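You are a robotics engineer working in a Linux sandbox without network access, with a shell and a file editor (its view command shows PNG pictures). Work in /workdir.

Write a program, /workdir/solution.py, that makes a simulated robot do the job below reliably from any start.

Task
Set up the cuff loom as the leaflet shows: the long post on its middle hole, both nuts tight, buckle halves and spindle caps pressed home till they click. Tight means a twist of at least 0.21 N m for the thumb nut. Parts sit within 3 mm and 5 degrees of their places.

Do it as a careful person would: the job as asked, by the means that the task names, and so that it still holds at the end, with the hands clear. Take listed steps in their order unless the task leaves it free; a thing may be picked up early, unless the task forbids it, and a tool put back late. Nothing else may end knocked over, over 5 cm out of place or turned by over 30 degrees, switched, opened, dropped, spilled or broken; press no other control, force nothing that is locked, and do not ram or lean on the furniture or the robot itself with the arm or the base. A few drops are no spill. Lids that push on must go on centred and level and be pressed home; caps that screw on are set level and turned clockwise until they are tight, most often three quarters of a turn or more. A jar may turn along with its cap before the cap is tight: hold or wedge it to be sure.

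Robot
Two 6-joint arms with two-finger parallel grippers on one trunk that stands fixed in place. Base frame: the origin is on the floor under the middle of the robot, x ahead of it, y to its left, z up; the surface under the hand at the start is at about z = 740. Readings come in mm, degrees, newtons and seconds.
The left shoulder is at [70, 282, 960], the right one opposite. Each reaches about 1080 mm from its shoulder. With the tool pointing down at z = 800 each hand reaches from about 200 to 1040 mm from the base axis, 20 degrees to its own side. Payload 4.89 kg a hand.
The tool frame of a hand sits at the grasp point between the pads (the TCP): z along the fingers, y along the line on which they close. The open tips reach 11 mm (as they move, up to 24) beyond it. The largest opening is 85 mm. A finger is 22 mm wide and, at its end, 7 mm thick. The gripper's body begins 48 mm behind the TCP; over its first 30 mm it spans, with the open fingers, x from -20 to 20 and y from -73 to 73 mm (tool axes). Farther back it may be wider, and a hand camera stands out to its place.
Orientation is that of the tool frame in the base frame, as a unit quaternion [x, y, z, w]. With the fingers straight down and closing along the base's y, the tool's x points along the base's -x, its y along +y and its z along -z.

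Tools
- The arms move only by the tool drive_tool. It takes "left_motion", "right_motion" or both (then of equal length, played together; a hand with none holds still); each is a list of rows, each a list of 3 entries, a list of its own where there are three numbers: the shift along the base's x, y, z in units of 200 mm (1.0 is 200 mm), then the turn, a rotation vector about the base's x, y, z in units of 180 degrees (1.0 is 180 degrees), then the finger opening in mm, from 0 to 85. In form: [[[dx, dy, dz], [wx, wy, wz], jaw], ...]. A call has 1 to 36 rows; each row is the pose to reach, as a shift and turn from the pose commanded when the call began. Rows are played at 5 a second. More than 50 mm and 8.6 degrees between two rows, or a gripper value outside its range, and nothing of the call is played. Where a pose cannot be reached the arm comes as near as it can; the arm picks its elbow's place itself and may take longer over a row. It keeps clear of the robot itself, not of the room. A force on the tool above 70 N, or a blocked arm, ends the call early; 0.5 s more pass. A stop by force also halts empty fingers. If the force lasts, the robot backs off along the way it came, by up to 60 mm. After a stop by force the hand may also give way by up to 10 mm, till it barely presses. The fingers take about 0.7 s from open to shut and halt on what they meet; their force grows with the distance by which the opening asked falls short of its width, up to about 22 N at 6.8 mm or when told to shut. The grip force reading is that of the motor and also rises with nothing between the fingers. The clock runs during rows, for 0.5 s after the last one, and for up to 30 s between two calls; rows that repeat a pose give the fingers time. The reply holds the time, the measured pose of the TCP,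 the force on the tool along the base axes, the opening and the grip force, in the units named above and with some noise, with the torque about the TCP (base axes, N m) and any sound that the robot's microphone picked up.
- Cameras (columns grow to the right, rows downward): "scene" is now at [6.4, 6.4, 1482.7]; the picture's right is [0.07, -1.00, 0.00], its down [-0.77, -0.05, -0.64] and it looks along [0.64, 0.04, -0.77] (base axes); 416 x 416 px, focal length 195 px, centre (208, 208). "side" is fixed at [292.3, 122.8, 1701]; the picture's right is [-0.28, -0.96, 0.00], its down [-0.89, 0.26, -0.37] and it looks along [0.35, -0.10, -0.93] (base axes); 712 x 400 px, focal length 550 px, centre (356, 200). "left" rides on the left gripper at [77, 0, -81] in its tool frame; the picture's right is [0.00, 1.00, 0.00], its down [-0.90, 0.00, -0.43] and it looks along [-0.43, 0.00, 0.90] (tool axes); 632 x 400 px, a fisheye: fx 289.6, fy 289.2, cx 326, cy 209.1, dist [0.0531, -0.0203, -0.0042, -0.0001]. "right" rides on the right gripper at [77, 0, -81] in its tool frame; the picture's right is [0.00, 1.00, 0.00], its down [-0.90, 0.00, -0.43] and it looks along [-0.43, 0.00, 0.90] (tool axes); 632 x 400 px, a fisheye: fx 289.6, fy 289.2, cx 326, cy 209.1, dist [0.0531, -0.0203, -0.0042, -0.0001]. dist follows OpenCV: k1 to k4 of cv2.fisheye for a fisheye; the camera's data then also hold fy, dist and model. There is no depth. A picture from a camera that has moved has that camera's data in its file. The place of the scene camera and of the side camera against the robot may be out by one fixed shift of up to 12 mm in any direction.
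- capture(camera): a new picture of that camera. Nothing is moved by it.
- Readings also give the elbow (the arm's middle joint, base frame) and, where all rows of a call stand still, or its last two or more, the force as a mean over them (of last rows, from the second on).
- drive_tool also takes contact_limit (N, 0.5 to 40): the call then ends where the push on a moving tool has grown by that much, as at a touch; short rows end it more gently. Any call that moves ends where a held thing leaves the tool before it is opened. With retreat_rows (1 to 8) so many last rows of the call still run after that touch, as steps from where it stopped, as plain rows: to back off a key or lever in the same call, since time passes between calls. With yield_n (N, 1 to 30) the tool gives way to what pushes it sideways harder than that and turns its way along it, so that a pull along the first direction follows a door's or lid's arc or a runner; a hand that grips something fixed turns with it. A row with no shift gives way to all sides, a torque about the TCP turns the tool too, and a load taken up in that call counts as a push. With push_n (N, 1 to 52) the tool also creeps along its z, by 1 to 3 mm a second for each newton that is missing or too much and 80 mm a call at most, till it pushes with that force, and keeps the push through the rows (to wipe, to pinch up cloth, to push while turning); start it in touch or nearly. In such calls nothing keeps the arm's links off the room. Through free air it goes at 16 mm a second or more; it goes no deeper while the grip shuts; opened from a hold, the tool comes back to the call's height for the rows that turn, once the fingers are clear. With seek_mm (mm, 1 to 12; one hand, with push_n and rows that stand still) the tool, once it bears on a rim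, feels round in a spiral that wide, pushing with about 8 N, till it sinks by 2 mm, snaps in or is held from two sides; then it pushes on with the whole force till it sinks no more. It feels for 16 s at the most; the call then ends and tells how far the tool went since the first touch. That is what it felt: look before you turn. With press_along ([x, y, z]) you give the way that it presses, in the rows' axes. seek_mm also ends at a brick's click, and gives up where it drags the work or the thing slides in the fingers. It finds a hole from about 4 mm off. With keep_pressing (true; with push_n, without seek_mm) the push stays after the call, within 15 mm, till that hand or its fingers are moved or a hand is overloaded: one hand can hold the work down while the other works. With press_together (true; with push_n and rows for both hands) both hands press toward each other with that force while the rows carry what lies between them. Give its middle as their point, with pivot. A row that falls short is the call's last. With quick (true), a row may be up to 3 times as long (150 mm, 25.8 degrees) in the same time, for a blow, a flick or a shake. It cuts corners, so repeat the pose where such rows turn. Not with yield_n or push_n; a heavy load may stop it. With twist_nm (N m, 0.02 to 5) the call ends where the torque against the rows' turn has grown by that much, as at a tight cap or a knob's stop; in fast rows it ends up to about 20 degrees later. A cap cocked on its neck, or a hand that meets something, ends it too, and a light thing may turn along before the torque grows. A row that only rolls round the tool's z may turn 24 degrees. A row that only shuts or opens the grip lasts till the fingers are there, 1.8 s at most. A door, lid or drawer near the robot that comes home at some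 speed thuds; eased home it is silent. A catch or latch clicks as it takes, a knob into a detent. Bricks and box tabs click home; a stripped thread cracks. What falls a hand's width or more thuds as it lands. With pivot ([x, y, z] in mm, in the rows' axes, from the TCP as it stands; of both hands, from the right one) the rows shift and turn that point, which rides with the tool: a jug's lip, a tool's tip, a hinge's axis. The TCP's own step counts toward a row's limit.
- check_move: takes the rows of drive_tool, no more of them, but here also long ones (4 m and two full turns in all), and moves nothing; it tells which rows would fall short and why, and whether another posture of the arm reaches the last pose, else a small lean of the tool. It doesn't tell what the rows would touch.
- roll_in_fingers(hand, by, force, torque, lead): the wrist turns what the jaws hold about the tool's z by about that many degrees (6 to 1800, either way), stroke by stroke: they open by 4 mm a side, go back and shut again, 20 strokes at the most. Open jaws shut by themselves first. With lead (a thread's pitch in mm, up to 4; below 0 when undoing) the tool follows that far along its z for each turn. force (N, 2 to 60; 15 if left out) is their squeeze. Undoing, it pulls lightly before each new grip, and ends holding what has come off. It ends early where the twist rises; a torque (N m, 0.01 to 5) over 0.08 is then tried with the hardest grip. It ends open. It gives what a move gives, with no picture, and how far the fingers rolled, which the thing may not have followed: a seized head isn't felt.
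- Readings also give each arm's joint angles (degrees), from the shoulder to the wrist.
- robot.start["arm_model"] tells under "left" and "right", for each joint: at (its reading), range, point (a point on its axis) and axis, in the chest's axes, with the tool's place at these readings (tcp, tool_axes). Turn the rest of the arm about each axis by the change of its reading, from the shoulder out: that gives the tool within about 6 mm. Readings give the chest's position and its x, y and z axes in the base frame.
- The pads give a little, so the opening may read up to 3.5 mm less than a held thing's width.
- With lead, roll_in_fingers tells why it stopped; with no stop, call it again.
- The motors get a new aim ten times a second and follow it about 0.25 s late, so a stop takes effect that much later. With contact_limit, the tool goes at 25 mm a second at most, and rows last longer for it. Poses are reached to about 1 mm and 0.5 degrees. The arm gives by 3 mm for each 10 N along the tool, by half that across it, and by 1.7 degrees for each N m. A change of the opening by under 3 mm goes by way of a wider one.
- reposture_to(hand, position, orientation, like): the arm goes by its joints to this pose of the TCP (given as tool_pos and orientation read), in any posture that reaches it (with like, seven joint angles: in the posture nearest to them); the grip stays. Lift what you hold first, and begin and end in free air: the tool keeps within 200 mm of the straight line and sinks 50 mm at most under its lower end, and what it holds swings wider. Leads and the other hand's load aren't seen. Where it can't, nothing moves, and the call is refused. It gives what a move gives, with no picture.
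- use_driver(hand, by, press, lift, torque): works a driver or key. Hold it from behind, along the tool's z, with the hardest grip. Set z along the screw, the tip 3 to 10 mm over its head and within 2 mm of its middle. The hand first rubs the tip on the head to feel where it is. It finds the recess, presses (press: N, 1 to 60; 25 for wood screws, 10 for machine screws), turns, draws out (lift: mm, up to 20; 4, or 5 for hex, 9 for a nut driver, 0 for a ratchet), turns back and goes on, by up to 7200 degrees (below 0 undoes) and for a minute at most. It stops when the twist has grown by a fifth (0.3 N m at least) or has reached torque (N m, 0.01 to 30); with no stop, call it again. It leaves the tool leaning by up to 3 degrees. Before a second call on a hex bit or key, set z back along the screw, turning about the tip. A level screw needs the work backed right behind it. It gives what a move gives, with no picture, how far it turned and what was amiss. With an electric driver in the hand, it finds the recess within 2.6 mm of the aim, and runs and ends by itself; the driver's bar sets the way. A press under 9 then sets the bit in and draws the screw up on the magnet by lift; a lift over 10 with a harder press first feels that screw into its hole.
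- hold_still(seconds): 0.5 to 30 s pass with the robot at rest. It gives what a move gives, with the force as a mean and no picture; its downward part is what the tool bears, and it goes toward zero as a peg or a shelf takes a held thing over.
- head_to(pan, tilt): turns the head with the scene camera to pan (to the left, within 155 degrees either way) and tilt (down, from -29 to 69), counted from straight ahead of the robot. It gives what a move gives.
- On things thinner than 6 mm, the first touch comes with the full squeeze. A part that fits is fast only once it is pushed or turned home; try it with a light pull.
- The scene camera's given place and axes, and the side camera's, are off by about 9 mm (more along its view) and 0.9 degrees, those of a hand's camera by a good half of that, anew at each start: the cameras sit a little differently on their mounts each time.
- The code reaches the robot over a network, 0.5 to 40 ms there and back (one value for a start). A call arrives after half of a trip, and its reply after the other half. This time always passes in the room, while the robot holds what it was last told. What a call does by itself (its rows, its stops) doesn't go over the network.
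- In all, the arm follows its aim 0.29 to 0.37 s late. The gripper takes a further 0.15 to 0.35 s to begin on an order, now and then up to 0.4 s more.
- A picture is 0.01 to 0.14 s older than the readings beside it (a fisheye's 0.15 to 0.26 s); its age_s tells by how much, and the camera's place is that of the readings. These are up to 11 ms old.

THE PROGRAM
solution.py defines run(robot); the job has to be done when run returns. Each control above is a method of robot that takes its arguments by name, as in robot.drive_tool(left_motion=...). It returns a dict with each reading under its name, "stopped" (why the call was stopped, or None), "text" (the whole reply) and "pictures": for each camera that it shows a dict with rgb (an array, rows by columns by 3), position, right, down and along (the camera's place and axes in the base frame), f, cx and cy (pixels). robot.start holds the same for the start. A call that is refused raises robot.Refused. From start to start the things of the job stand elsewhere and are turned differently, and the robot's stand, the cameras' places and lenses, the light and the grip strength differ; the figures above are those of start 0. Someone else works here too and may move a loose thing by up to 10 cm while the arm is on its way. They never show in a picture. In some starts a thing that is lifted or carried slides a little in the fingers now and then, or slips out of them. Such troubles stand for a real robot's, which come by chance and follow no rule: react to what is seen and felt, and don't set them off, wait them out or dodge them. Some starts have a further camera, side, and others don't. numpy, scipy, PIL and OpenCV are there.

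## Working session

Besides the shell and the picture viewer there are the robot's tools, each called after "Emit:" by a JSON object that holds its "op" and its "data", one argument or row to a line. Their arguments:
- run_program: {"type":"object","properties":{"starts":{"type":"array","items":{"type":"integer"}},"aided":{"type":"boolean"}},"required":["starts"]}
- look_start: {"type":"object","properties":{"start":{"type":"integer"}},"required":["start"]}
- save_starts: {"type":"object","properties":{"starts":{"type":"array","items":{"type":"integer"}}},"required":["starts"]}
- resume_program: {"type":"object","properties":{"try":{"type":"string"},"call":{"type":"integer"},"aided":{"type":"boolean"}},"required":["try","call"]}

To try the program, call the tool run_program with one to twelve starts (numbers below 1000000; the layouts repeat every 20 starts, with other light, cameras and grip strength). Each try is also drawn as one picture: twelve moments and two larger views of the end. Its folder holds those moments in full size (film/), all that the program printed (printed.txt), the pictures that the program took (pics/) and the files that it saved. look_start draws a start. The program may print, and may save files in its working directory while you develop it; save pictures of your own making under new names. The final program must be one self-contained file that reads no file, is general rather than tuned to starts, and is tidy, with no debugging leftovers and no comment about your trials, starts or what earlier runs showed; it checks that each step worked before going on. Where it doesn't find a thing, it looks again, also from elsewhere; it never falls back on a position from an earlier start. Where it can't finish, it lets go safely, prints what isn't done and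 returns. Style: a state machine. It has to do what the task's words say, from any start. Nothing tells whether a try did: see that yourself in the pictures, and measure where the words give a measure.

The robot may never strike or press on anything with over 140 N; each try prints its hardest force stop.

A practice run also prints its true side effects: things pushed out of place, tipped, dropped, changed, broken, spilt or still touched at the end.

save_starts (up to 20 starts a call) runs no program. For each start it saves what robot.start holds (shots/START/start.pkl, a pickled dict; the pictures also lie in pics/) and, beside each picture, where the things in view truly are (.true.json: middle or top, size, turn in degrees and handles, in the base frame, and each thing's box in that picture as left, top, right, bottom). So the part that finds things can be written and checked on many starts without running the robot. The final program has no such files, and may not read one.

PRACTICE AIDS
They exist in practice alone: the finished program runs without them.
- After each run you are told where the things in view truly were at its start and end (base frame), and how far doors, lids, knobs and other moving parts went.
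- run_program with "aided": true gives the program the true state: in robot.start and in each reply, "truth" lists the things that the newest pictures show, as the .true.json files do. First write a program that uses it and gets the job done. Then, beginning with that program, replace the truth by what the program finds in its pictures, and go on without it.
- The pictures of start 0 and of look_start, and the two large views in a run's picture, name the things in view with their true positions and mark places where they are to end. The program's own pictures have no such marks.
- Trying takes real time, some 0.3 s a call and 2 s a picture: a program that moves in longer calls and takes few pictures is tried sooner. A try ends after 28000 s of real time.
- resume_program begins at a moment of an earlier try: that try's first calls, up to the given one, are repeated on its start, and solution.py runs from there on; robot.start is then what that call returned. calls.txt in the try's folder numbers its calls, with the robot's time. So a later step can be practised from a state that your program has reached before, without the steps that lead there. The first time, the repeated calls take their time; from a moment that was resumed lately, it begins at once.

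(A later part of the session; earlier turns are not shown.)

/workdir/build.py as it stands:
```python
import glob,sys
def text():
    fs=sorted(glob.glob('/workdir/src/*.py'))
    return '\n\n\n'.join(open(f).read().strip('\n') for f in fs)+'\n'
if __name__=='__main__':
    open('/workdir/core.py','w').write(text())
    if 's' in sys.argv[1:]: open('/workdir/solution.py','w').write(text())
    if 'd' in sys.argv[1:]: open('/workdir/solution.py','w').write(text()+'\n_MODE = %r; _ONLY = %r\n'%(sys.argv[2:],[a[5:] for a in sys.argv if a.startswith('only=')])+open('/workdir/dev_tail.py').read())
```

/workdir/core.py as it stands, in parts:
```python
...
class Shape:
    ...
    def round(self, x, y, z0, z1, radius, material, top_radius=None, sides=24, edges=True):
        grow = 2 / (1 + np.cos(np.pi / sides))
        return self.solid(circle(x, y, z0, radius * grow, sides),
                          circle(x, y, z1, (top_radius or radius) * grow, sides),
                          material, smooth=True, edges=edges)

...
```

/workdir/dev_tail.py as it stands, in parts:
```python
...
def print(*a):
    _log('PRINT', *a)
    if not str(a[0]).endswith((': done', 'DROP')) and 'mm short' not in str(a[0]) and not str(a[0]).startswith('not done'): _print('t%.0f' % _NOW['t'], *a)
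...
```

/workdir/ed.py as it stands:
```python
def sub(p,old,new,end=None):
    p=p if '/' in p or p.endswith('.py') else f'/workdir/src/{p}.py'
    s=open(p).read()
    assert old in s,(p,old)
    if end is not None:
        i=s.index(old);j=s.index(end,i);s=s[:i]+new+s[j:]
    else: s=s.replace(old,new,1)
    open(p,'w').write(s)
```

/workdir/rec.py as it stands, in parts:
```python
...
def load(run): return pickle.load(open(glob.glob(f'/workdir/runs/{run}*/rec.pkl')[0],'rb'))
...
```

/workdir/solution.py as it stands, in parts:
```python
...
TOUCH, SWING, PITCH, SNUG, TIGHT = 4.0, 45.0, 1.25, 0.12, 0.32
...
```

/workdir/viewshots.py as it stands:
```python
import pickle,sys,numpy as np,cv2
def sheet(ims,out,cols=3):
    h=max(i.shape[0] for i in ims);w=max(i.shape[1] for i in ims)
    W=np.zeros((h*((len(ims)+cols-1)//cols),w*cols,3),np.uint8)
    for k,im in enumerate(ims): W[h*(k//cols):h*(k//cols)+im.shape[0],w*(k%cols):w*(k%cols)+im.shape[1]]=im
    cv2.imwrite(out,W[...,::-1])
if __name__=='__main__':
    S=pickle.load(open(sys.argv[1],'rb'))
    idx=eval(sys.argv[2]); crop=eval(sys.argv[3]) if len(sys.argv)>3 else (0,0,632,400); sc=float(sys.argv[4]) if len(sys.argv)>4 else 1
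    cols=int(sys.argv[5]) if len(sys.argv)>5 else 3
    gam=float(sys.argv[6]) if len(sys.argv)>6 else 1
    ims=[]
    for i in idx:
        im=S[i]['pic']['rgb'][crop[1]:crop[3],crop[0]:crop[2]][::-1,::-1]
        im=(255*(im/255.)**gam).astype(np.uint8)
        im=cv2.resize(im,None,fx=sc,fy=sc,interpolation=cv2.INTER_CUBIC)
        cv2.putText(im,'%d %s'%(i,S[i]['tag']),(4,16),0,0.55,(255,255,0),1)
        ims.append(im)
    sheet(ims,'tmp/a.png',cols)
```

```bash
cd /workdir && awk '/STATE choose nut of the short post/{f++} f>=1' runs/022_start69/log.txt | grep -v ' land \[[^g]*$' | cut -c1-250 | head -150
```

```text
STATE choose nut of the short post t401
     taking cost 3.5 left [737.57 366.94 770.77] yaw -170.0 tilt 180.0 w 29.5 45.5 pen 0.0
STATE locate nut of the long post t401
     taking cost 3.5 left [737.57 366.94 770.77] yaw -170.0 tilt 180.0 w 29.5 45.5 pen 0.0
   #125 l t407 [738.2 366.1 865.3] yaw -169.9 tilt 0.2 F [-0.1  0.9  0.5] Tz -0.01 w 61.8 j6 3.2 
   #126 capture pic 23
     settle locate thumb nut merit 0.90 [737.92 367.24 740.  ] yaw -0.2 tilt 0.0 moved [0.34 0.3  0.  ] truth-est [ 0.08 -0.24 -0.5 ] tilt 0
     settle locate thumb nut merit 0.90 [737.91 367.24 740.  ] yaw -0.3 tilt 0.0 moved [-0.52 -0.25  0.  ] truth-est [ 0.09 -0.24 -0.5 ] tilt 0
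STATE pick nut of the long post t407
     taking cost 3.5 left [737.91 367.24 770.77] yaw -170.0 tilt 180.0 w 29.5 45.5 pen 0.0
   #127 l t409 [737.8 366.8 864.8] yaw -169.9 tilt 0.2 F [-0.6 -0.4  0. ] Tz 0.0 w 45.2 j6 3.1 
   #128 l t414 [738.3 366.9 770.3] yaw -169.9 tilt 0.2 F [ 0.2  0.1 -0.2] Tz 0.0 w 45.2 j6 3.1 {'contact_limit': 4.0}
   #129 l t417 [738.3 366.8 770.3] yaw -169.9 tilt 0.2 F [ 0.  -0.9  0.6] Tz 0.0 w 30.1 j6 3.2 
   #130 l t419 [738.2 367.6 870.3] yaw -169.9 tilt 0.2 F [-0.1 -0.8 -1.3] Tz -0.02 w 30.1 j6 3.2 
STATE carry nut of the long post t419
   #131 l t425 [ 622.9 -160.2  870. ] yaw 90.2 tilt 0.3 F [ 0.1 -0.2 -1.1] Tz -0.02 w 30.1 j6 -53.6 
STATE aim nut of the long post t425
   #132 capture pic 24
     settle measure_held thumb nut merit 0.94 [ 623.18 -160.19  839.75] yaw -89.8 tilt 0.2 moved [ 0.28 -0.18  0.05] truth-est [-0.18  0.16 -0.25] tilt 1
     held merit 0.94 change [-0.18  0.28 -0.05] [0. 0. 0.] truth-est [-0.18  0.16 -0.25] tilt 1
     bed share 0.82 [623.22  49.8  740.  ] yaw -89.9 tilt 0.0 moved [0.44 0.23 0.  ]
STATE approach nut of the long post t425
   #133 l t426 [ 622.5 -114.8  870.5] yaw 90.2 tilt 0.2 F [-0.7  0.5 -0.9] Tz -0.03 w 30.1 j6 -56.2 
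        land [-0.54  0.45  0.12] gap [67.25  0.61  0.67]
   #134 l t430 [ 622.9 -115.7  815.9] yaw 90.2 tilt 0.2 F [ 0.5 -0.7 -1. ] Tz 0.01 w 30.1 j6 -56.2 {'contact_limit': 4.0}
        land [-0.17 -0.34  0.08] gap [12.65  0.21 -0.23]
STATE feel nut of the long post t430
   #135 l t432 [ 623.6 -115.3  805.5] yaw 90.2 tilt 0.2 F [-0.1  1.2 -0.5] Tz 0.0 w 29.9 j6 -56.2 {'contact_limit': 4.0}
        land [ 0.3  -0.08 -0.28] gap [ 2.25 -0.49  0.17]
STATE press nut of the long post t432
   #136 l t434 [ 623.2 -115.6  803.8] yaw 90.2 tilt 0.2 F [-1.1 -0.4 -0.4] Tz -0.03 w 29.9 j6 -56.2 {'contact_limit': 6} | stopped in row 4 (left hand): the force on the tool changed by as much as was asked; the commanded pose now lies on the row's l
        land [-0.11 -0.33 -0.12] gap [ 0.55 -0.09 -0.13]
STATE fasten nut of the long post t434
   #137 l t435 [ 623.2 -115.6  803.8] yaw 90.2 tilt 0.2 F [-0.1 -0.6  0.4] Tz 0.01 w 37.7 j6 -56.2 
        land [-0.09 -0.3  -0.08] gap [ 0.55 -0.09 -0.13]
   #138 l t437 [ 623.2 -115.5  803.9] yaw 135.0 tilt 0.2 F [0.5 1.  0.7] Tz -0.03 w 37.7 j6 -11.4 
        land [-0.15 -0.23  0.14] gap [0.65 0.16 0.1 ]
   #139 l t448 [ 623.2 -115.1  803.4] yaw 135.1 tilt 0.2 F [-0.4 -0.3 -0.4] Tz -0.02 w 37.7 j6 -11.3 {'twist_nm': 0.12}
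        land [-0.14  0.13 -0.32] gap [0.15 0.05 0.46]
   #140 l t449 [ 623.2 -115.1  803.4] yaw 135.0 tilt 0.1 F [-0.1 -1.  -0.9] Tz -0.01 w 37.7 j6 -11.4 
        land [-0.16  0.06  0.44] gap [0.15 0.07 0.4 ]
   #141 l t460 [ 623.4 -115.   802.8] yaw 135.0 tilt 0.4 F [ 0.4  0.8 -0.3] Tz -0.02 w 38.6 j6 -11.4 {'twist_nm': 0.12}
        land [ 0.04  0.15 -0.15] gap [-0.45 -0.22  0.4 ]
   #142 l t461 [ 623.4 -115.3  801.7] yaw 135.0 tilt 0.4 F [ 0.8 -0.3 -0.4] Tz 0.0 w 38.6 j6 -11.5 
        land [ 0.03 -0.09 -0.19] gap [-1.55 -0.22  0.1 ]
   #143 l t472 [ 623.4 -115.4  801.4] yaw 135.1 tilt 0.2 F [ 0.3 -1.2  0.4] Tz -0.01 w 38.6 j6 -11.3 {'twist_nm': 0.12}
        land [ 0.03 -0.19 -0.4 ] gap [-1.85 -0.19  0.08]
   #144 l t473 [ 623.4 -115.3  801.3] yaw 135.0 tilt 0.3 F [0.5 0.7 0. ] Tz -0.04 w 38.6 j6 -11.4 
        land [ 0.02 -0.07  0.29] gap [-1.95 -0.16  0.12]
   #145 l t484 [ 623.4 -115.4  800.9] yaw 135.1 tilt 0.1 F [0.7 0.8 1.2] Tz 0.0 w 38.1 j6 -11.2 {'twist_nm': 0.12}
        land [ 0.03 -0.13 -0.04] gap [-2.35 -0.13  0.1 ]
   #146 l t485 [ 623.3 -115.3  800.1] yaw 135.0 tilt 0.1 F [ 0.2 -0.5  0.7] Tz -0.02 w 38.1 j6 -11.3 
        land [-0.07 -0.1   0.1 ] gap [-3.15 -0.03  0.2 ]
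   #147 l t495 [ 623.6 -115.2  800.1] yaw 135.1 tilt 0.3 F [-0.1  0.6  0.2] Tz 0.01 w 38.1 j6 -11.2 {'twist_nm': 0.12}
        land [0.19 0.02 0.09] gap [-3.15 -0.35  0.49]
   #148 l t496 [ 623.5 -115.3  799.1] yaw 135.1 tilt 0.3 F [ 0.3 -0.6  0.2] Tz 0.02 w 38.1 j6 -11.3 
        land [ 0.1  -0.1   0.02] gap [-4.15 -0.25  0.39]
   #149 l t507 [ 623.2 -115.1  799.1] yaw 135.0 tilt 0.1 F [-0.2  1.6  0.3] Tz 0.0 w 38.3 j6 -11.4 {'twist_nm': 0.12}
        land [-0.17  0.12  0.03] gap [-4.15  0.1   0.48]
   #150 l t508 [ 623.1 -115.1  798. ] yaw 135.0 tilt 0.1 F [-0.1 -0.4  0. ] Tz 0.0 w 38.3 j6 -11.5 
        land [-0.25  0.07 -0.13] gap [-5.25  0.2   0.48]
   #151 l t520 [ 623.2 -115.2  798. ] yaw 135.0 tilt 0.1 F [-0.4  0.7 -0.3] Tz 0.04 w 38.3 j6 -11.4 {'twist_nm': 0.12}
        land [-0.14 -0.01 -0.12] gap [-5.25  0.07  0.3 ]
   #152 l t521 [ 623.6 -115.1  797.2] yaw 134.9 tilt 0.2 F [ 0.1 -0.6 -0.4] Tz 0.0 w 38.3 j6 -11.5 
        land [ 0.18  0.07 -0.03] gap [-6.05 -0.31  0.34]
   #153 l t532 [ 623.3 -115.4  797.4] yaw 135.0 tilt 0.0 F [0.3 0.7 0.9] Tz -0.03 w 38.3 j6 -11.4 {'twist_nm': 0.12}
        land [-0.09 -0.18  0.19] gap [-5.85  0.02  0.12]
   #154 l t533 [ 623.3 -115.4  797.4] yaw 134.9 tilt 0.0 F [ 0.3  0.8 -0.3] Tz -0.01 w 38.3 j6 -11.5 
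        land [-0.07 -0.15  0.52] gap [-5.85  0.02  0.12]
   #155 l t539 [ 623.5 -116.3  797. ] yaw 100.2 tilt 0.2 F [-1.7  0.1  0.5] Tz 0.03 w 28.4 j6 -46.1 {'twist_nm': 0.12} | stopped in row 16 (left hand): the torque grew by the amount asked; the commanded pose is now the measured one
        land [-0.26  0.02  0.15] gap [-6.25 -0.36 -0.96]
   #156 l t541 [ 623.5 -116.4  797. ] yaw 100.6 tilt 0.2 F [-0.1  1.  -0.4] Tz -0.01 w 38.5 j6 -45.7 
        land [-0.22 -0.05  0.11] gap [-6.25 -0.36 -1.06]
   #157 l t542 [ 623.3 -115.5  797. ] yaw 135.5 tilt 0.2 F [-0.7 -0.4  0. ] Tz 0.02 w 38.5 j6 -10.9 
        land [-0.09 -0.27  0.19] gap [-6.25 -0.05  0.06]
   #158 l roll_in_fingers t551 [ 623.  -115.3  797. ] yaw 55.5 tilt 0.2 F [-0.4  0.5  0.7] Tz -0.03 w 44.8 j6 -90.9 {'hand': 'left', 'by': 80, 'lead': 1.25, 'torque': 0.32} | fingers rolled: 80.0 | strokes: 2
   #159 l t554 [ 622.9 -115.2  796.9] yaw 135.1 tilt 0.3 F [-0.2 -0.3 -0.8] Tz 0.04 w 38.7 j6 -11.3 
        land [-0.42 -0.01  0.07] gap [-6.35  0.51  0.43]
   #160 l t556 [ 623.1 -115.   797. ] yaw 91.9 tilt 0.3 F [-0.7  0.  -0.1] Tz 0.03 w 28.6 j6 -54.3 {'twist_nm': 0.12} | stopped in row 4 (left hand): the torque grew by the amount asked; the commanded pose is now the measured one
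        land [-0.1   0.   -0.03] gap [-6.25 -0.02  0.52]
   #161 l t557 [ 623.2 -115.   797. ] yaw 92.4 tilt 0.4 F [-0.4 -0.1 -0.5] Tz 0.03 w 38.5 j6 -53.8 
        land [-0.01 -0.   -0.05] gap [-6.25 -0.16  0.57]
   #162 l t559 [ 623.  -114.9  796.4] yaw 135.6 tilt 0.0 F [-0.1  0.4  0.3] Tz 0.03 w 38.5 j6 -10.8 
        land [-0.33  0.26 -0.3 ] gap [-6.85  0.33  0.63]
   #163 l roll_in_fingers t568 [ 623.  -115.   796.3] yaw 55.3 tilt 0.1 F [ 0.7 -0.4 -0.3] Tz 0.0 w 43.9 j6 -91.1 {'hand': 'left', 'by': 80, 'lead': 1.25, 'torque': 0.32} | fingers rolled: 80.0 | strokes: 2
   #164 l t571 [ 624.1 -115.3  796.6] yaw 135.2 tilt 0.1 F [ 0.6  0.  -1. ] Tz -0.01 w 38.2 j6 -11.2 
        land [ 0.62 -0.09 -0.19] gap [-6.65 -0.83  0.2 ]
   #165 l t572 [ 623.8 -115.7  796.4] yaw 125.9 tilt 0.3 F [ 1.  -1.  -0.4] Tz 0.04 w 29.6 j6 -20.6 {'twist_nm': 0.12} | stopped in row 4 (left hand): the torque grew by the amount asked; the commanded pose is now the measured one
        land [ 0.15 -0.15 -0.12] gap [-6.85 -0.36 -0.24]
   #166 l t574 [ 624.  -115.9  796.4] yaw 127.8 tilt 0.3 F [-0.4  0.6 -0.1] Tz -0.01 w 38.5 j6 -18.6 
        land [ 0.29 -0.28 -0.11] gap [-6.85 -0.61 -0.47]
   #167 l t575 [ 623.8 -114.9  796.1] yaw 136.8 tilt 0.4 F [-0.1  0.   0.5] Tz 0.03 w 38.5 j6 -9.6 
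        land [ 0.35  0.25 -0.55] gap [-7.15 -0.66  0.61]
   #168 l roll_in_fingers t583 [ 623.  -115.   796.5] yaw 56.9 tilt 0.1 F [-0.6  0.   0.6] Tz 0.01 w 43.3 j6 -89.5 {'hand': 'left', 'by': 80, 'lead': 1.25, 'torque': 0.32} | fingers rolled: 80.0 | strokes: 2
   #169 l t586 [ 623.1 -115.   796.9] yaw 135.1 tilt 0.2 F [ 0.6  0.  -0.5] Tz -0.01 w 38.1 j6 -11.2 
        land [-0.23  0.17  0.09] gap [-6.35  0.26  0.6 ]
   #170 l t588 [ 623.3 -115.8  796.9] yaw 91.6 tilt 0.4 F [-0.4  0.5  0.1] Tz 0.05 w 28.3 j6 -54.8 {'twist_nm': 0.12} | stopped in row 4 (left hand): the torque grew by the amount asked; the commanded pose is now the measured one
        land [-0.06  0.08  0.03] gap [-6.35 -0.01 -0.5 ]
   #171 l t589 [ 623.3 -115.8  796.9] yaw 92.3 tilt 0.3 F [ 0.2 -0.3  0. ] Tz 0.03 w 38.1 j6 -54.2 
        land [-0.05  0.06  0.03] gap [-6.35 -0.05 -0.45]
   #172 l t592 [ 623.  -114.9  796.8] yaw 135.7 tilt 0.5 F [ 0.1 -0.4  1. ] Tz 0.03 w 38.1 j6 -10.7 
        land [-0.33  0.24  0.07] gap [-6.45  0.55  0.72]
   #173 l roll_in_fingers t600 [ 623.1 -114.7  796.8] yaw 55.8 tilt 0.2 F [-0.7  0.1 -0.1] Tz -0.03 w 43.3 j6 -90.6 {'hand': 'left', 'by': 80, 'lead': 1.25, 'torque': 0.32} | fingers rolled: 80.0 | strokes: 2
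   #174 l t603 [ 623.4 -115.5  796.8] yaw 135.3 tilt 0.1 F [-0.3  0.4  0.4] Tz 0.01 w 38.1 j6 -11.1 
        land [ 0.   -0.25  0.04] gap [-6.45 -0.02  0.05]
   #175 l t604 [ 623.3 -115.3  796.4] yaw 115.9 tilt 0.2 F [0.4 1.3 0.3] Tz -0.06 w 30.0 j6 -30.4 {'twist_nm': 0.12} | stopped in row 4 (left hand): the torque grew by the amount asked; the commanded pose is now the measured one
        land [0.06 0.19 0.09] gap [-6.85 -0.14  0.29]
   #176 l t606 [ 623.3 -115.2  796.6] yaw 121.2 tilt 0.1 F [ 0.8  0.2 -0.1] Tz -0.01 w 38.0 j6 -25.1 
        land [ 0.12  0.03 -0.03] gap [-6.65 -0.08  0.35]
   #177 l t607 [ 623.3 -115.1  796.6] yaw 135.1 tilt 0.3 F [-0.2 -0.4 -0.1] Tz 0.01 w 38.0 j6 -11.3 
        land [-0.08  0.07 -0.15] gap [-6.65  0.01  0.29]
   #178 l roll_in_fingers t615 [ 622.6 -115.4  796.4] yaw 55.0 tilt 0.2 F [ 0.4 -0.1  0.3] Tz 0.02 w 43.4 j6 -91.3 {'hand': 'left', 'by': 80, 'lead': 1.25, 'torque': 0.32} | fingers rolled: 80.0 | strokes: 2
   #179 l t618 [ 623.6 -115.2  797.1] yaw 135.3 tilt 0.0 F [ 0.  -0.2 -0.6] Tz -0.02 w 37.8 j6 -11.1 
        land [ 0.18 -0.01  0.25] gap [-6.15 -0.27  0.32]
   #180 l t620 [ 623.  -115.6  796.9] yaw 92.9 tilt 0.3 F [-0.5  0.6 -0.4] Tz 0.01 w 28.1 j6 -53.4 {'twist_nm': 0.12} | stopped in row 4 (left hand): the held thing left the tool; the commanded pose is now the measured one
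        land [-0.08  0.09 -0.12] gap [-6.35  0.17 -0.08]
   #181 l t621 [ 623.  -115.7  796.9] yaw 93.3 tilt 0.2 F [-0.5  0.   0.1] Tz 0.02 w 38.2 j6 -53.0 
        land [-0.08 -0.01 -0.1 ] gap [-6.35  0.13 -0.22]
   #182 l t623 [ 624.3 -115.6  797. ] yaw 135.1 tilt 0.3 F [-0.2 -0.7 -0.9] Tz 0.01 w 38.2 j6 -11.3 
        land [ 0.77 -0.36  0.15] gap [-6.25 -0.89  0.03]
   #183 l roll_in_fingers t632 [ 622.8 -115.   797.1] yaw 55.5 tilt 0.1 F [ 1.   0.5 -0.3] Tz 0.0 w 43.2 j6 -90.9 {'hand': 'left', 'by': 80, 'lead': 1.25, 'torque': 0.32} | fingers rolled: 80.0 | strokes: 2
   #184 l t635 [ 623.8 -114.   796. ] yaw 135.2 tilt 0.1 F [ 0.1 -0.3  0.2] Tz 0.02 w 38.2 j6 -11.3 
        land [ 0.35  1.01 -0.65] gap [-7.25 -0.53  1.5 ]
   #185 l t636 [ 622.9 -114.5  795.9] yaw 117.9 tilt 0.3 F [-0.7  1.8  1.8] Tz -0.09 w 29.9 j6 -28.6 {'twist_nm': 0.12} | stopped in row 4 (left hand): the torque grew by the amount asked; the commanded pose is now the measured one
        land [-0.1   0.27  0.54] gap [-7.35  0.44  0.92]
   #186 l t638 [ 623.  -114.8  796.1] yaw 120.7 tilt 0.4 F [-0.1  0.4  0.1] Tz 0.01 w 37.5 j6 -25.8 
        land [-0.01  0.06  0.03] gap [-7.15  0.44  0.6 ]
   #187 l t639 [ 623.6 -114.7  796.3] yaw 134.9 tilt 0.2 F [0.7 0.2 0.7] Tz -0.03 w 37.5 j6 -11.6 
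        land [ 0.19  0.43 -0.37] gap [-6.95 -0.31  0.74]
   #188 l roll_in_fingers t647 [ 622.4 -115.1  796.3] yaw 55.1 tilt 0.2 F [0.8 0.  0.3] Tz 0.01 w 43.2 j6 -91.3 {'hand': 'left', 'by': 80, 'lead': 1.25, 'torque': 0.32} | fingers rolled: 80.0 | strokes: 2
   #189 l t650 [ 623.  -115.   796.8] yaw 135.0 tilt 0.3 F [-0.1  0.7  0.2] Tz 0.01 w 38.2 j6 -11.4 
        land [-0.33  0.18  0.03] gap [-6.45  0.33  0.66]
   #190 l t652 [ 622.7 -115.   796.9] yaw 84.7 tilt 0.5 F [-0.3  0.7 -0.3] Tz -0.01 w 29.0 j6 -61.6 {'twist_nm': 0.12} | stopped in row 4 (left hand): the torque grew by the amount asked; the commanded pose is now the measured one
        land [-0.05  0.11 -0.09] gap [-6.35  0.56  0.54]
   #191 l t654 [ 622.7 -115.1  796.9] yaw 85.1 tilt 0.5 F [-0.5  0.2 -0.1] Tz -0.02 w 38.0 j6 -61.3 
        land [-0.05  0.01 -0.08] gap [-6.35  0.56  0.44]
   #192 l t656 [ 623.3 -115.3  796.9] yaw 135.3 tilt 0.2 F [-0.7  0.5 -0.7] Tz -0.02 w 38.0 j6 -11.0 
        land [-0.09 -0.08  0.08] gap [-6.35  0.06  0.3 ]
   #193 l roll_in_fingers t664 [ 622.5 -115.   796.8] yaw 55.7 tilt 0.3 F [ 1.3 -0.6 -0.1] Tz -0.01 w 43.0 j6 -90.6 {'hand': 'left', 'by': 80, 'lead': 1.25, 'torque': 0.32} | fingers rolled: 80.0 | strokes: 2
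PRINT nut of the long post: the nut doesn't get tight
STATE recover nut of the long post t664
   #194 l hold_still t666 [ 622.5 -115.   796.8] yaw 55.7 tilt 0.3 F [-0.5 -0.4 -0.4] Tz 0.02 w 43.0 j6 -90.6 {'seconds': 0.5}
   #195 l t667 [ 622.5 -115.   796.8] yaw 55.7 tilt 0.3 F [0.3 0.  0.9] Tz 0.01 w 55.1 j6 -90.6 
   #196 l t669 [ 623.4 -115.1  889.4] yaw 55.8 tilt 0.0 F [-0.9  0.5  0.2] Tz -0.01 w 55.1 j6 -90.6 
STATE search nut of the long post t669
   #197 l t676 [430.4 540.  999.3] yaw 179.8 tilt 0.4 F [ 0.6 -0.4 -0.3] Tz 0.03 w 55.1 j6 -38.1 
   #198 r t681 [ 626.2 -124.5  926.2] yaw 120.3 tilt 0.3 F [-0.2 -0.2  0. ] Tz 0.0 w 85.1 j6 75.4 
   #199 capture pic 25
   #200 r t684 [ 642.4 -115.   925.3] yaw 179.9 tilt 0.0 F [ 0.1  0.4 -0.2] Tz -0.03 w 85.1 j6 16.0 
   #201 capture pic 26
```

```bash
cd /workdir && for d in runs/020_* runs/022_* runs/018_*; do echo "$d $(grep 'roll_in_fingers\|PRINT nut' $d/log.txt | sed -E 's/.*#[0-9]+ (.) roll_in_fingers.*Tz ([-0-9.]+) w ([0-9.]+).*fingers rolled: ([0-9.]+) \| strokes: ([0-9]+)(.*)/\1 \4(\5)\6;/; s/\| stopped.*twist at the wrist.*;/STOP;/' | cut -c1-80 | tr '\n' ' ')"; done; grep 'roll_in_fingers' runs/022_start69/log.txt | head -3 | cut -c1-600
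```

```text
runs/020_start54 l 0.0(2) STOP; PRINT nut of the short post: done r 8.0(2) STOP; PRINT nut of the long post: done 
runs/020_start55 l 9.0(2) STOP; PRINT nut of the short post: done r 60.0(2) STOP; PRINT nut of the long post: done 
runs/020_start56 l 0.0(2) STOP; PRINT nut of the short post: done r 19.0(2) STOP; PRINT nut of the long post: done 
runs/020_start57 PRINT nut of the short post: the part slipped out of the fingers PRINT nut of the short post: the thumb nut is nowhere to be seen 
runs/020_start58 l 1.0(2) STOP; PRINT nut of the short post: done r 29.0(2) STOP; PRINT nut of the long post: done 
runs/020_start59 l 60.0(2) STOP; PRINT nut of the short post: done r 51.0(2) STOP; PRINT nut of the long post: done 
runs/022_start68 l 8.0(2) STOP; PRINT nut of the short post: done PRINT nut of the long post: the part slipped out of the fingers 
runs/022_start69 l 17.0(2) STOP; PRINT nut of the short post: done l 80.0(2); l 80.0(2); l 80.0(2); l 80.0(2); l 80.0(2); l 80.0(2); l 80.0(2); l 80.0(2); PRINT nut of the long post: the nut doesn't get tight 
runs/022_start70 l 38.0(2) STOP; PRINT nut of the short post: done PRINT nut of the long post: the part slipped out of the fingers 
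runs/022_start71 r 50.0(2) STOP; PRINT nut of the short post: done l 39.0(2) STOP; PRINT nut of the long post: done 
runs/022_start72 l 19.0(2) STOP; PRINT nut of the short post: done r 0.0(2) STOP; PRINT nut of the long post: done 
runs/022_start73 l 18.0(2) STOP; PRINT nut of the short post: done r 18.0(2) STOP; PRINT nut of the long post: done 
runs/022_start74 l 0.0(2) STOP; PRINT nut of the short post: done r 7.0(2) STOP; PRINT nut of the long post: done 
runs/022_start75 PRINT nut of the short post: the part slipped out of the fingers 
runs/022_start76 PRINT nut of the short post: the part slipped out of the fingers 
runs/022_start77 l 0.0(2) STOP; PRINT nut of the short post: done r 18.0(2) STOP; PRINT nut of the long post: done 
runs/018_start44 
runs/018_start45 l 0.0(2) STOP; PRINT nut of the short post: done r 19.0(2) STOP; PRINT nut of the long post: done 
runs/018_start46 l 7.0(2) STOP; PRINT nut of the short post: done r 17.0(2) STOP; PRINT nut of the long post: done 
runs/018_start47 l 9.0(2) STOP; PRINT nut of the short post: done PRINT nut of the long post: the fingers closed to 0 mm, not on the part PRINT nut of the long post: row 1 steps farther than a row can; nothing moved PRINT nut of the long post: the thumb nut is nowhere to be seen 
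   #119 l roll_in_fingers t395 [622.4 234.8 797.3] yaw 114.4 tilt 0.2 F [ 0.5  0.8 -0.7] Tz -0.05 w 44.5 j6 -60.5 {'hand': 'left', 'by': 80, 'lead': 1.25, 'torque': 0.32} | fingers rolled: 17.0 | strokes: 2 | stopped: the twist at the wrist rose to the torque asked for
   #158 l roll_in_fingers t551 [ 623.  -115.3  797. ] yaw 55.5 tilt 0.2 F [-0.4  0.5  0.7] Tz -0.03 w 44.8 j6 -90.9 {'hand': 'left', 'by': 80, 'lead': 1.25, 'torque': 0.32} | fingers rolled: 80.0 | strokes: 2
   #163 l roll_in_fingers t568 [ 623.  -115.   796.3] yaw 55.3 tilt 0.1 F [ 0.7 -0.4 -0.3] Tz 0.0 w 43.9 j6 -91.1 {'hand': 'left', 'by': 80, 'lead': 1.25, 'torque': 0.32} | fingers rolled: 80.0 | strokes: 2
```

```bash
cd /workdir && python3 - <<'E'
from rec import *
R=load('022_start69')
for i,(n,kw,o) in enumerate(R):
    if n=='roll_in_fingers':
        print(i,kw);print(o['text'][-700:]); 
        if i>160: break
for i,(n,kw,o) in enumerate(R):
    if n=='drive_tool' and 'twist_nm' in kw and o['stopped']:
        s='left' if 'left_motion' in kw else 'right'
        print(i,s,o[s+'_ft_torque'],o[s+'_finger_force'],o[s+'_width'],o['stopped'][:60])
import glob
for run in sorted(glob.glob('runs/022_*'))+sorted(glob.glob('runs/020_*')):
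    R=load(run[5:]);f={'left':[],'right':[]}
    for n,kw,o in R:
        for s in f:
            if n=='drive_tool' and s+'_motion' in kw and kw[s+'_motion'][-1][2]==0 and o[s+'_width']>5: f[s].append(o[s+'_finger_force'])
    print(run,{s:np.round(np.percentile(v,[10,50,90]),1) if v else None for s,v in f.items()})
E
```

```text
119 {'hand': 'left', 'by': 80, 'lead': 1.25, 'torque': 0.32}
.05]
left_width: 44.5
left_finger_force: 0.1
left_joint angles: [5.1, 29.9, 0.0, 107.7, 137.7, 89.8, -60.5]
left_elbow: [269.1, 394.7, 1328.9]
right_tool_pos: [429.3, -540.1, 1000.1]
right_orientation: [-0.001, 1.0, 0.0, 0.002]
right_force: [0.5, -0.7, 0.2]
right_mean force: [-0.12, 0.21, -0.19]
right_ft_torque: [-0.01, 0.01, 0.01]
right_width: 85.1
right_finger_force: 0.1
right_joint angles: [-38.3, -14.5, 0.0, 123.8, 109.5, 89.9, -38.3]
right_elbow: [-21.3, -347.1, 1373.1]
chest position: [-0.1, -0.1, 960.1]
chest axes: [[1.0, 0.0, 0.0], [0.0, 1.0, 0.0], [0.0, 0.0, 1.0]]
head pan, tilt: [3.1, 50.6]
fingers rolled: 17.0
strokes: 2
stopped: the twist at the wrist rose to the torque asked for
158 {'hand': 'left', 'by': 80, 'lead': 1.25, 'torque': 0.32}
force: [-0.12, -0.1, -0.13]
left_ft_torque: [-0.01, 0.02, -0.03]
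left_width: 44.8
left_finger_force: 0.0
left_joint angles: [33.6, 49.9, 0.0, 69.8, 119.7, 89.8, -90.9]
left_elbow: [324.7, 236.3, 1232.4]
right_tool_pos: [429.3, -540.2, 1000.1]
right_orientation: [-0.001, 1.0, 0.0, 0.002]
right_force: [0.7, -0.4, -0.3]
right_mean force: [0.09, -0.13, -0.16]
right_ft_torque: [0.01, -0.01, 0.03]
right_width: 85.1
right_finger_force: 0.1
right_joint angles: [-38.3, -14.5, 0.0, 123.8, 109.5, 89.9, -38.4]
right_elbow: [-21.3, -347.1, 1373.1]
chest position: [-0.1, -0.1, 960.1]
chest axes: [[1.0, 0.0, 0.0], [0.0, 1.0, 0.0], [0.0, 0.0, 1.0]]
head pan, tilt: [3.1, 50.6]
fingers rolled: 80.0
strokes: 2
163 {'hand': 'left', 'by': 80, 'lead': 1.25, 'torque': 0.32}
_mean force: [0.14, -0.02, 0.09]
left_ft_torque: [0.04, 0.0, 0.0]
left_width: 43.9
left_finger_force: 0.0
left_joint angles: [33.6, 50.0, 0.0, 69.8, 119.7, 90.0, -91.1]
left_elbow: [325.4, 235.2, 1233.0]
right_tool_pos: [429.3, -540.2, 1000.1]
right_orientation: [-0.001, 1.0, 0.0, 0.002]
right_force: [0.6, -0.4, 0.5]
right_mean force: [0.04, -0.03, 0.08]
right_ft_torque: [0.01, -0.03, -0.02]
right_width: 85.1
right_finger_force: 0.1
right_joint angles: [-38.3, -14.5, 0.0, 123.8, 109.5, 89.9, -38.4]
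right_elbow: [-21.3, -347.1, 1373.1]
chest position: [-0.1, -0.1, 960.1]
chest axes: [[1.0, 0.0, 0.0], [0.0, 1.0, 0.0], [0.0, 0.0, 1.0]]
head pan, tilt: [3.1, 50.6]
fingers rolled: 80.0
strokes: 2
116 left [0.01, -0.04, 0.03] 6.4 29.5 stopped in row 4 (left hand): the torque grew by the amount 
155 left [0.01, 0.01, 0.03] 5.1 28.4 stopped in row 16 (left hand): the torque grew by the amount
160 left [0.02, 0.01, 0.03] 4.3 28.6 stopped in row 4 (left hand): the torque grew by the amount 
165 left [0.03, -0.05, 0.04] 6.7 29.6 stopped in row 4 (left hand): the torque grew by the amount 
170 left [0.0, 0.05, 0.05] 3.7 28.3 stopped in row 4 (left hand): the torque grew by the amount 
175 left [0.26, 0.13, -0.06] 7.7 30.0 stopped in row 4 (left hand): the torque grew by the amount 
180 left [-0.01, 0.0, 0.01] 3.5 28.1 stopped in row 4 (left hand): the held thing left the tool; 
185 left [0.22, 0.31, -0.09] 7.1 29.9 stopped in row 4 (left hand): the torque grew by the amount 
190 left [0.01, 0.01, -0.01] 6.2 29.0 stopped in row 4 (left hand): the torque grew by the amount 
runs/022_start68 {'left': array([33.8, 34.6, 35. ]), 'right': array([34.2, 34.6, 34.8])}
runs/022_start69 {'left': array([19.5, 19.8, 20.2]), 'right': None}
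runs/022_start70 {'left': array([41.1, 41.6, 41.9]), 'right': array([41.3, 41.5, 41.7])}
runs/022_start71 {'left': array([23.5, 23.8, 24.1]), 'right': array([23.3, 23.8, 24.2])}
runs/022_start72 {'left': array([40.1, 40.6, 41.2]), 'right': array([40.4, 40.9, 41.3])}
runs/022_start73 {'left': array([43.9, 44.4, 44.8]), 'right': array([44. , 44.6, 45. ])}
runs/022_start74 {'left': array([35.5, 35.8, 36.1]), 'right': array([35.5, 35.9, 36. ])}
runs/022_start75 {'left': array([23.5, 23.8, 24.1]), 'right': None}
runs/022_start76 {'left': array([26.3, 26.7, 27. ]), 'right': None}
runs/022_start77 {'left': array([38.3, 38.7, 39.2]), 'right': array([38.2, 38.7, 39.2])}
runs/020_start54 {'left': array([31.4, 31.7, 32.1]), 'right': array([31.4, 31.9, 32. ])}
runs/020_start55 {'left': array([27.5, 27.7, 28. ]), 'right': array([27.4, 27.8, 28.1])}
runs/020_start56 {'left': array([34.3, 34.7, 35. ]), 'right': array([34.4, 34.8, 35. ])}
runs/020_start57 {'left': array([20.4, 20.9, 21. ]), 'right': array([20.4, 20.7, 21. ])}
runs/020_start58 {'left': array([35.4, 35.8, 36.3]), 'right': array([35.3, 35.7, 36.1])}
runs/020_start59 {'left': array([20.6, 20.6, 21.1]), 'right': array([20.3, 20.7, 21.2])}
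```

```bash
cd /workdir && python3 - <<'E'
from ed import sub
sub('g_jobs','TOUCH, SWING, PITCH, SNUG, TIGHT = 4.0, 45.0, 1.25, 0.12, 0.32','TOUCH, SWING, PITCH = 4.0, 45.0, 1.25\nSNUG, TIGHT, TIGHTEST = 0.12, 0.245, 0.32')
sub('i_work','''        """Runs the nut down stroke by stroke, then twists it tight."""
        arm, home, wide, narrow = self.arm, self.planner.home(self.job), 38, 26
''','''        """Runs the nut down stroke by stroke, then twists it tight, asking less where the fingers slip."""
        arm, home, wide, narrow, torque = self.arm, self.planner.home(self.job), 38, 26, TIGHTEST
''')
sub('i_work','lead=PITCH, torque=TIGHT))\n                arm.jaw = arm.width\n','lead=PITCH, torque=torque))\n                arm.jaw, torque = arm.width, max(torque - 0.025, TIGHT)\n')
E
python3 build.py d && python3 -m pyflakes solution.py 2>&1 | head
```

```text
python3.13: No module named pyflakes
```

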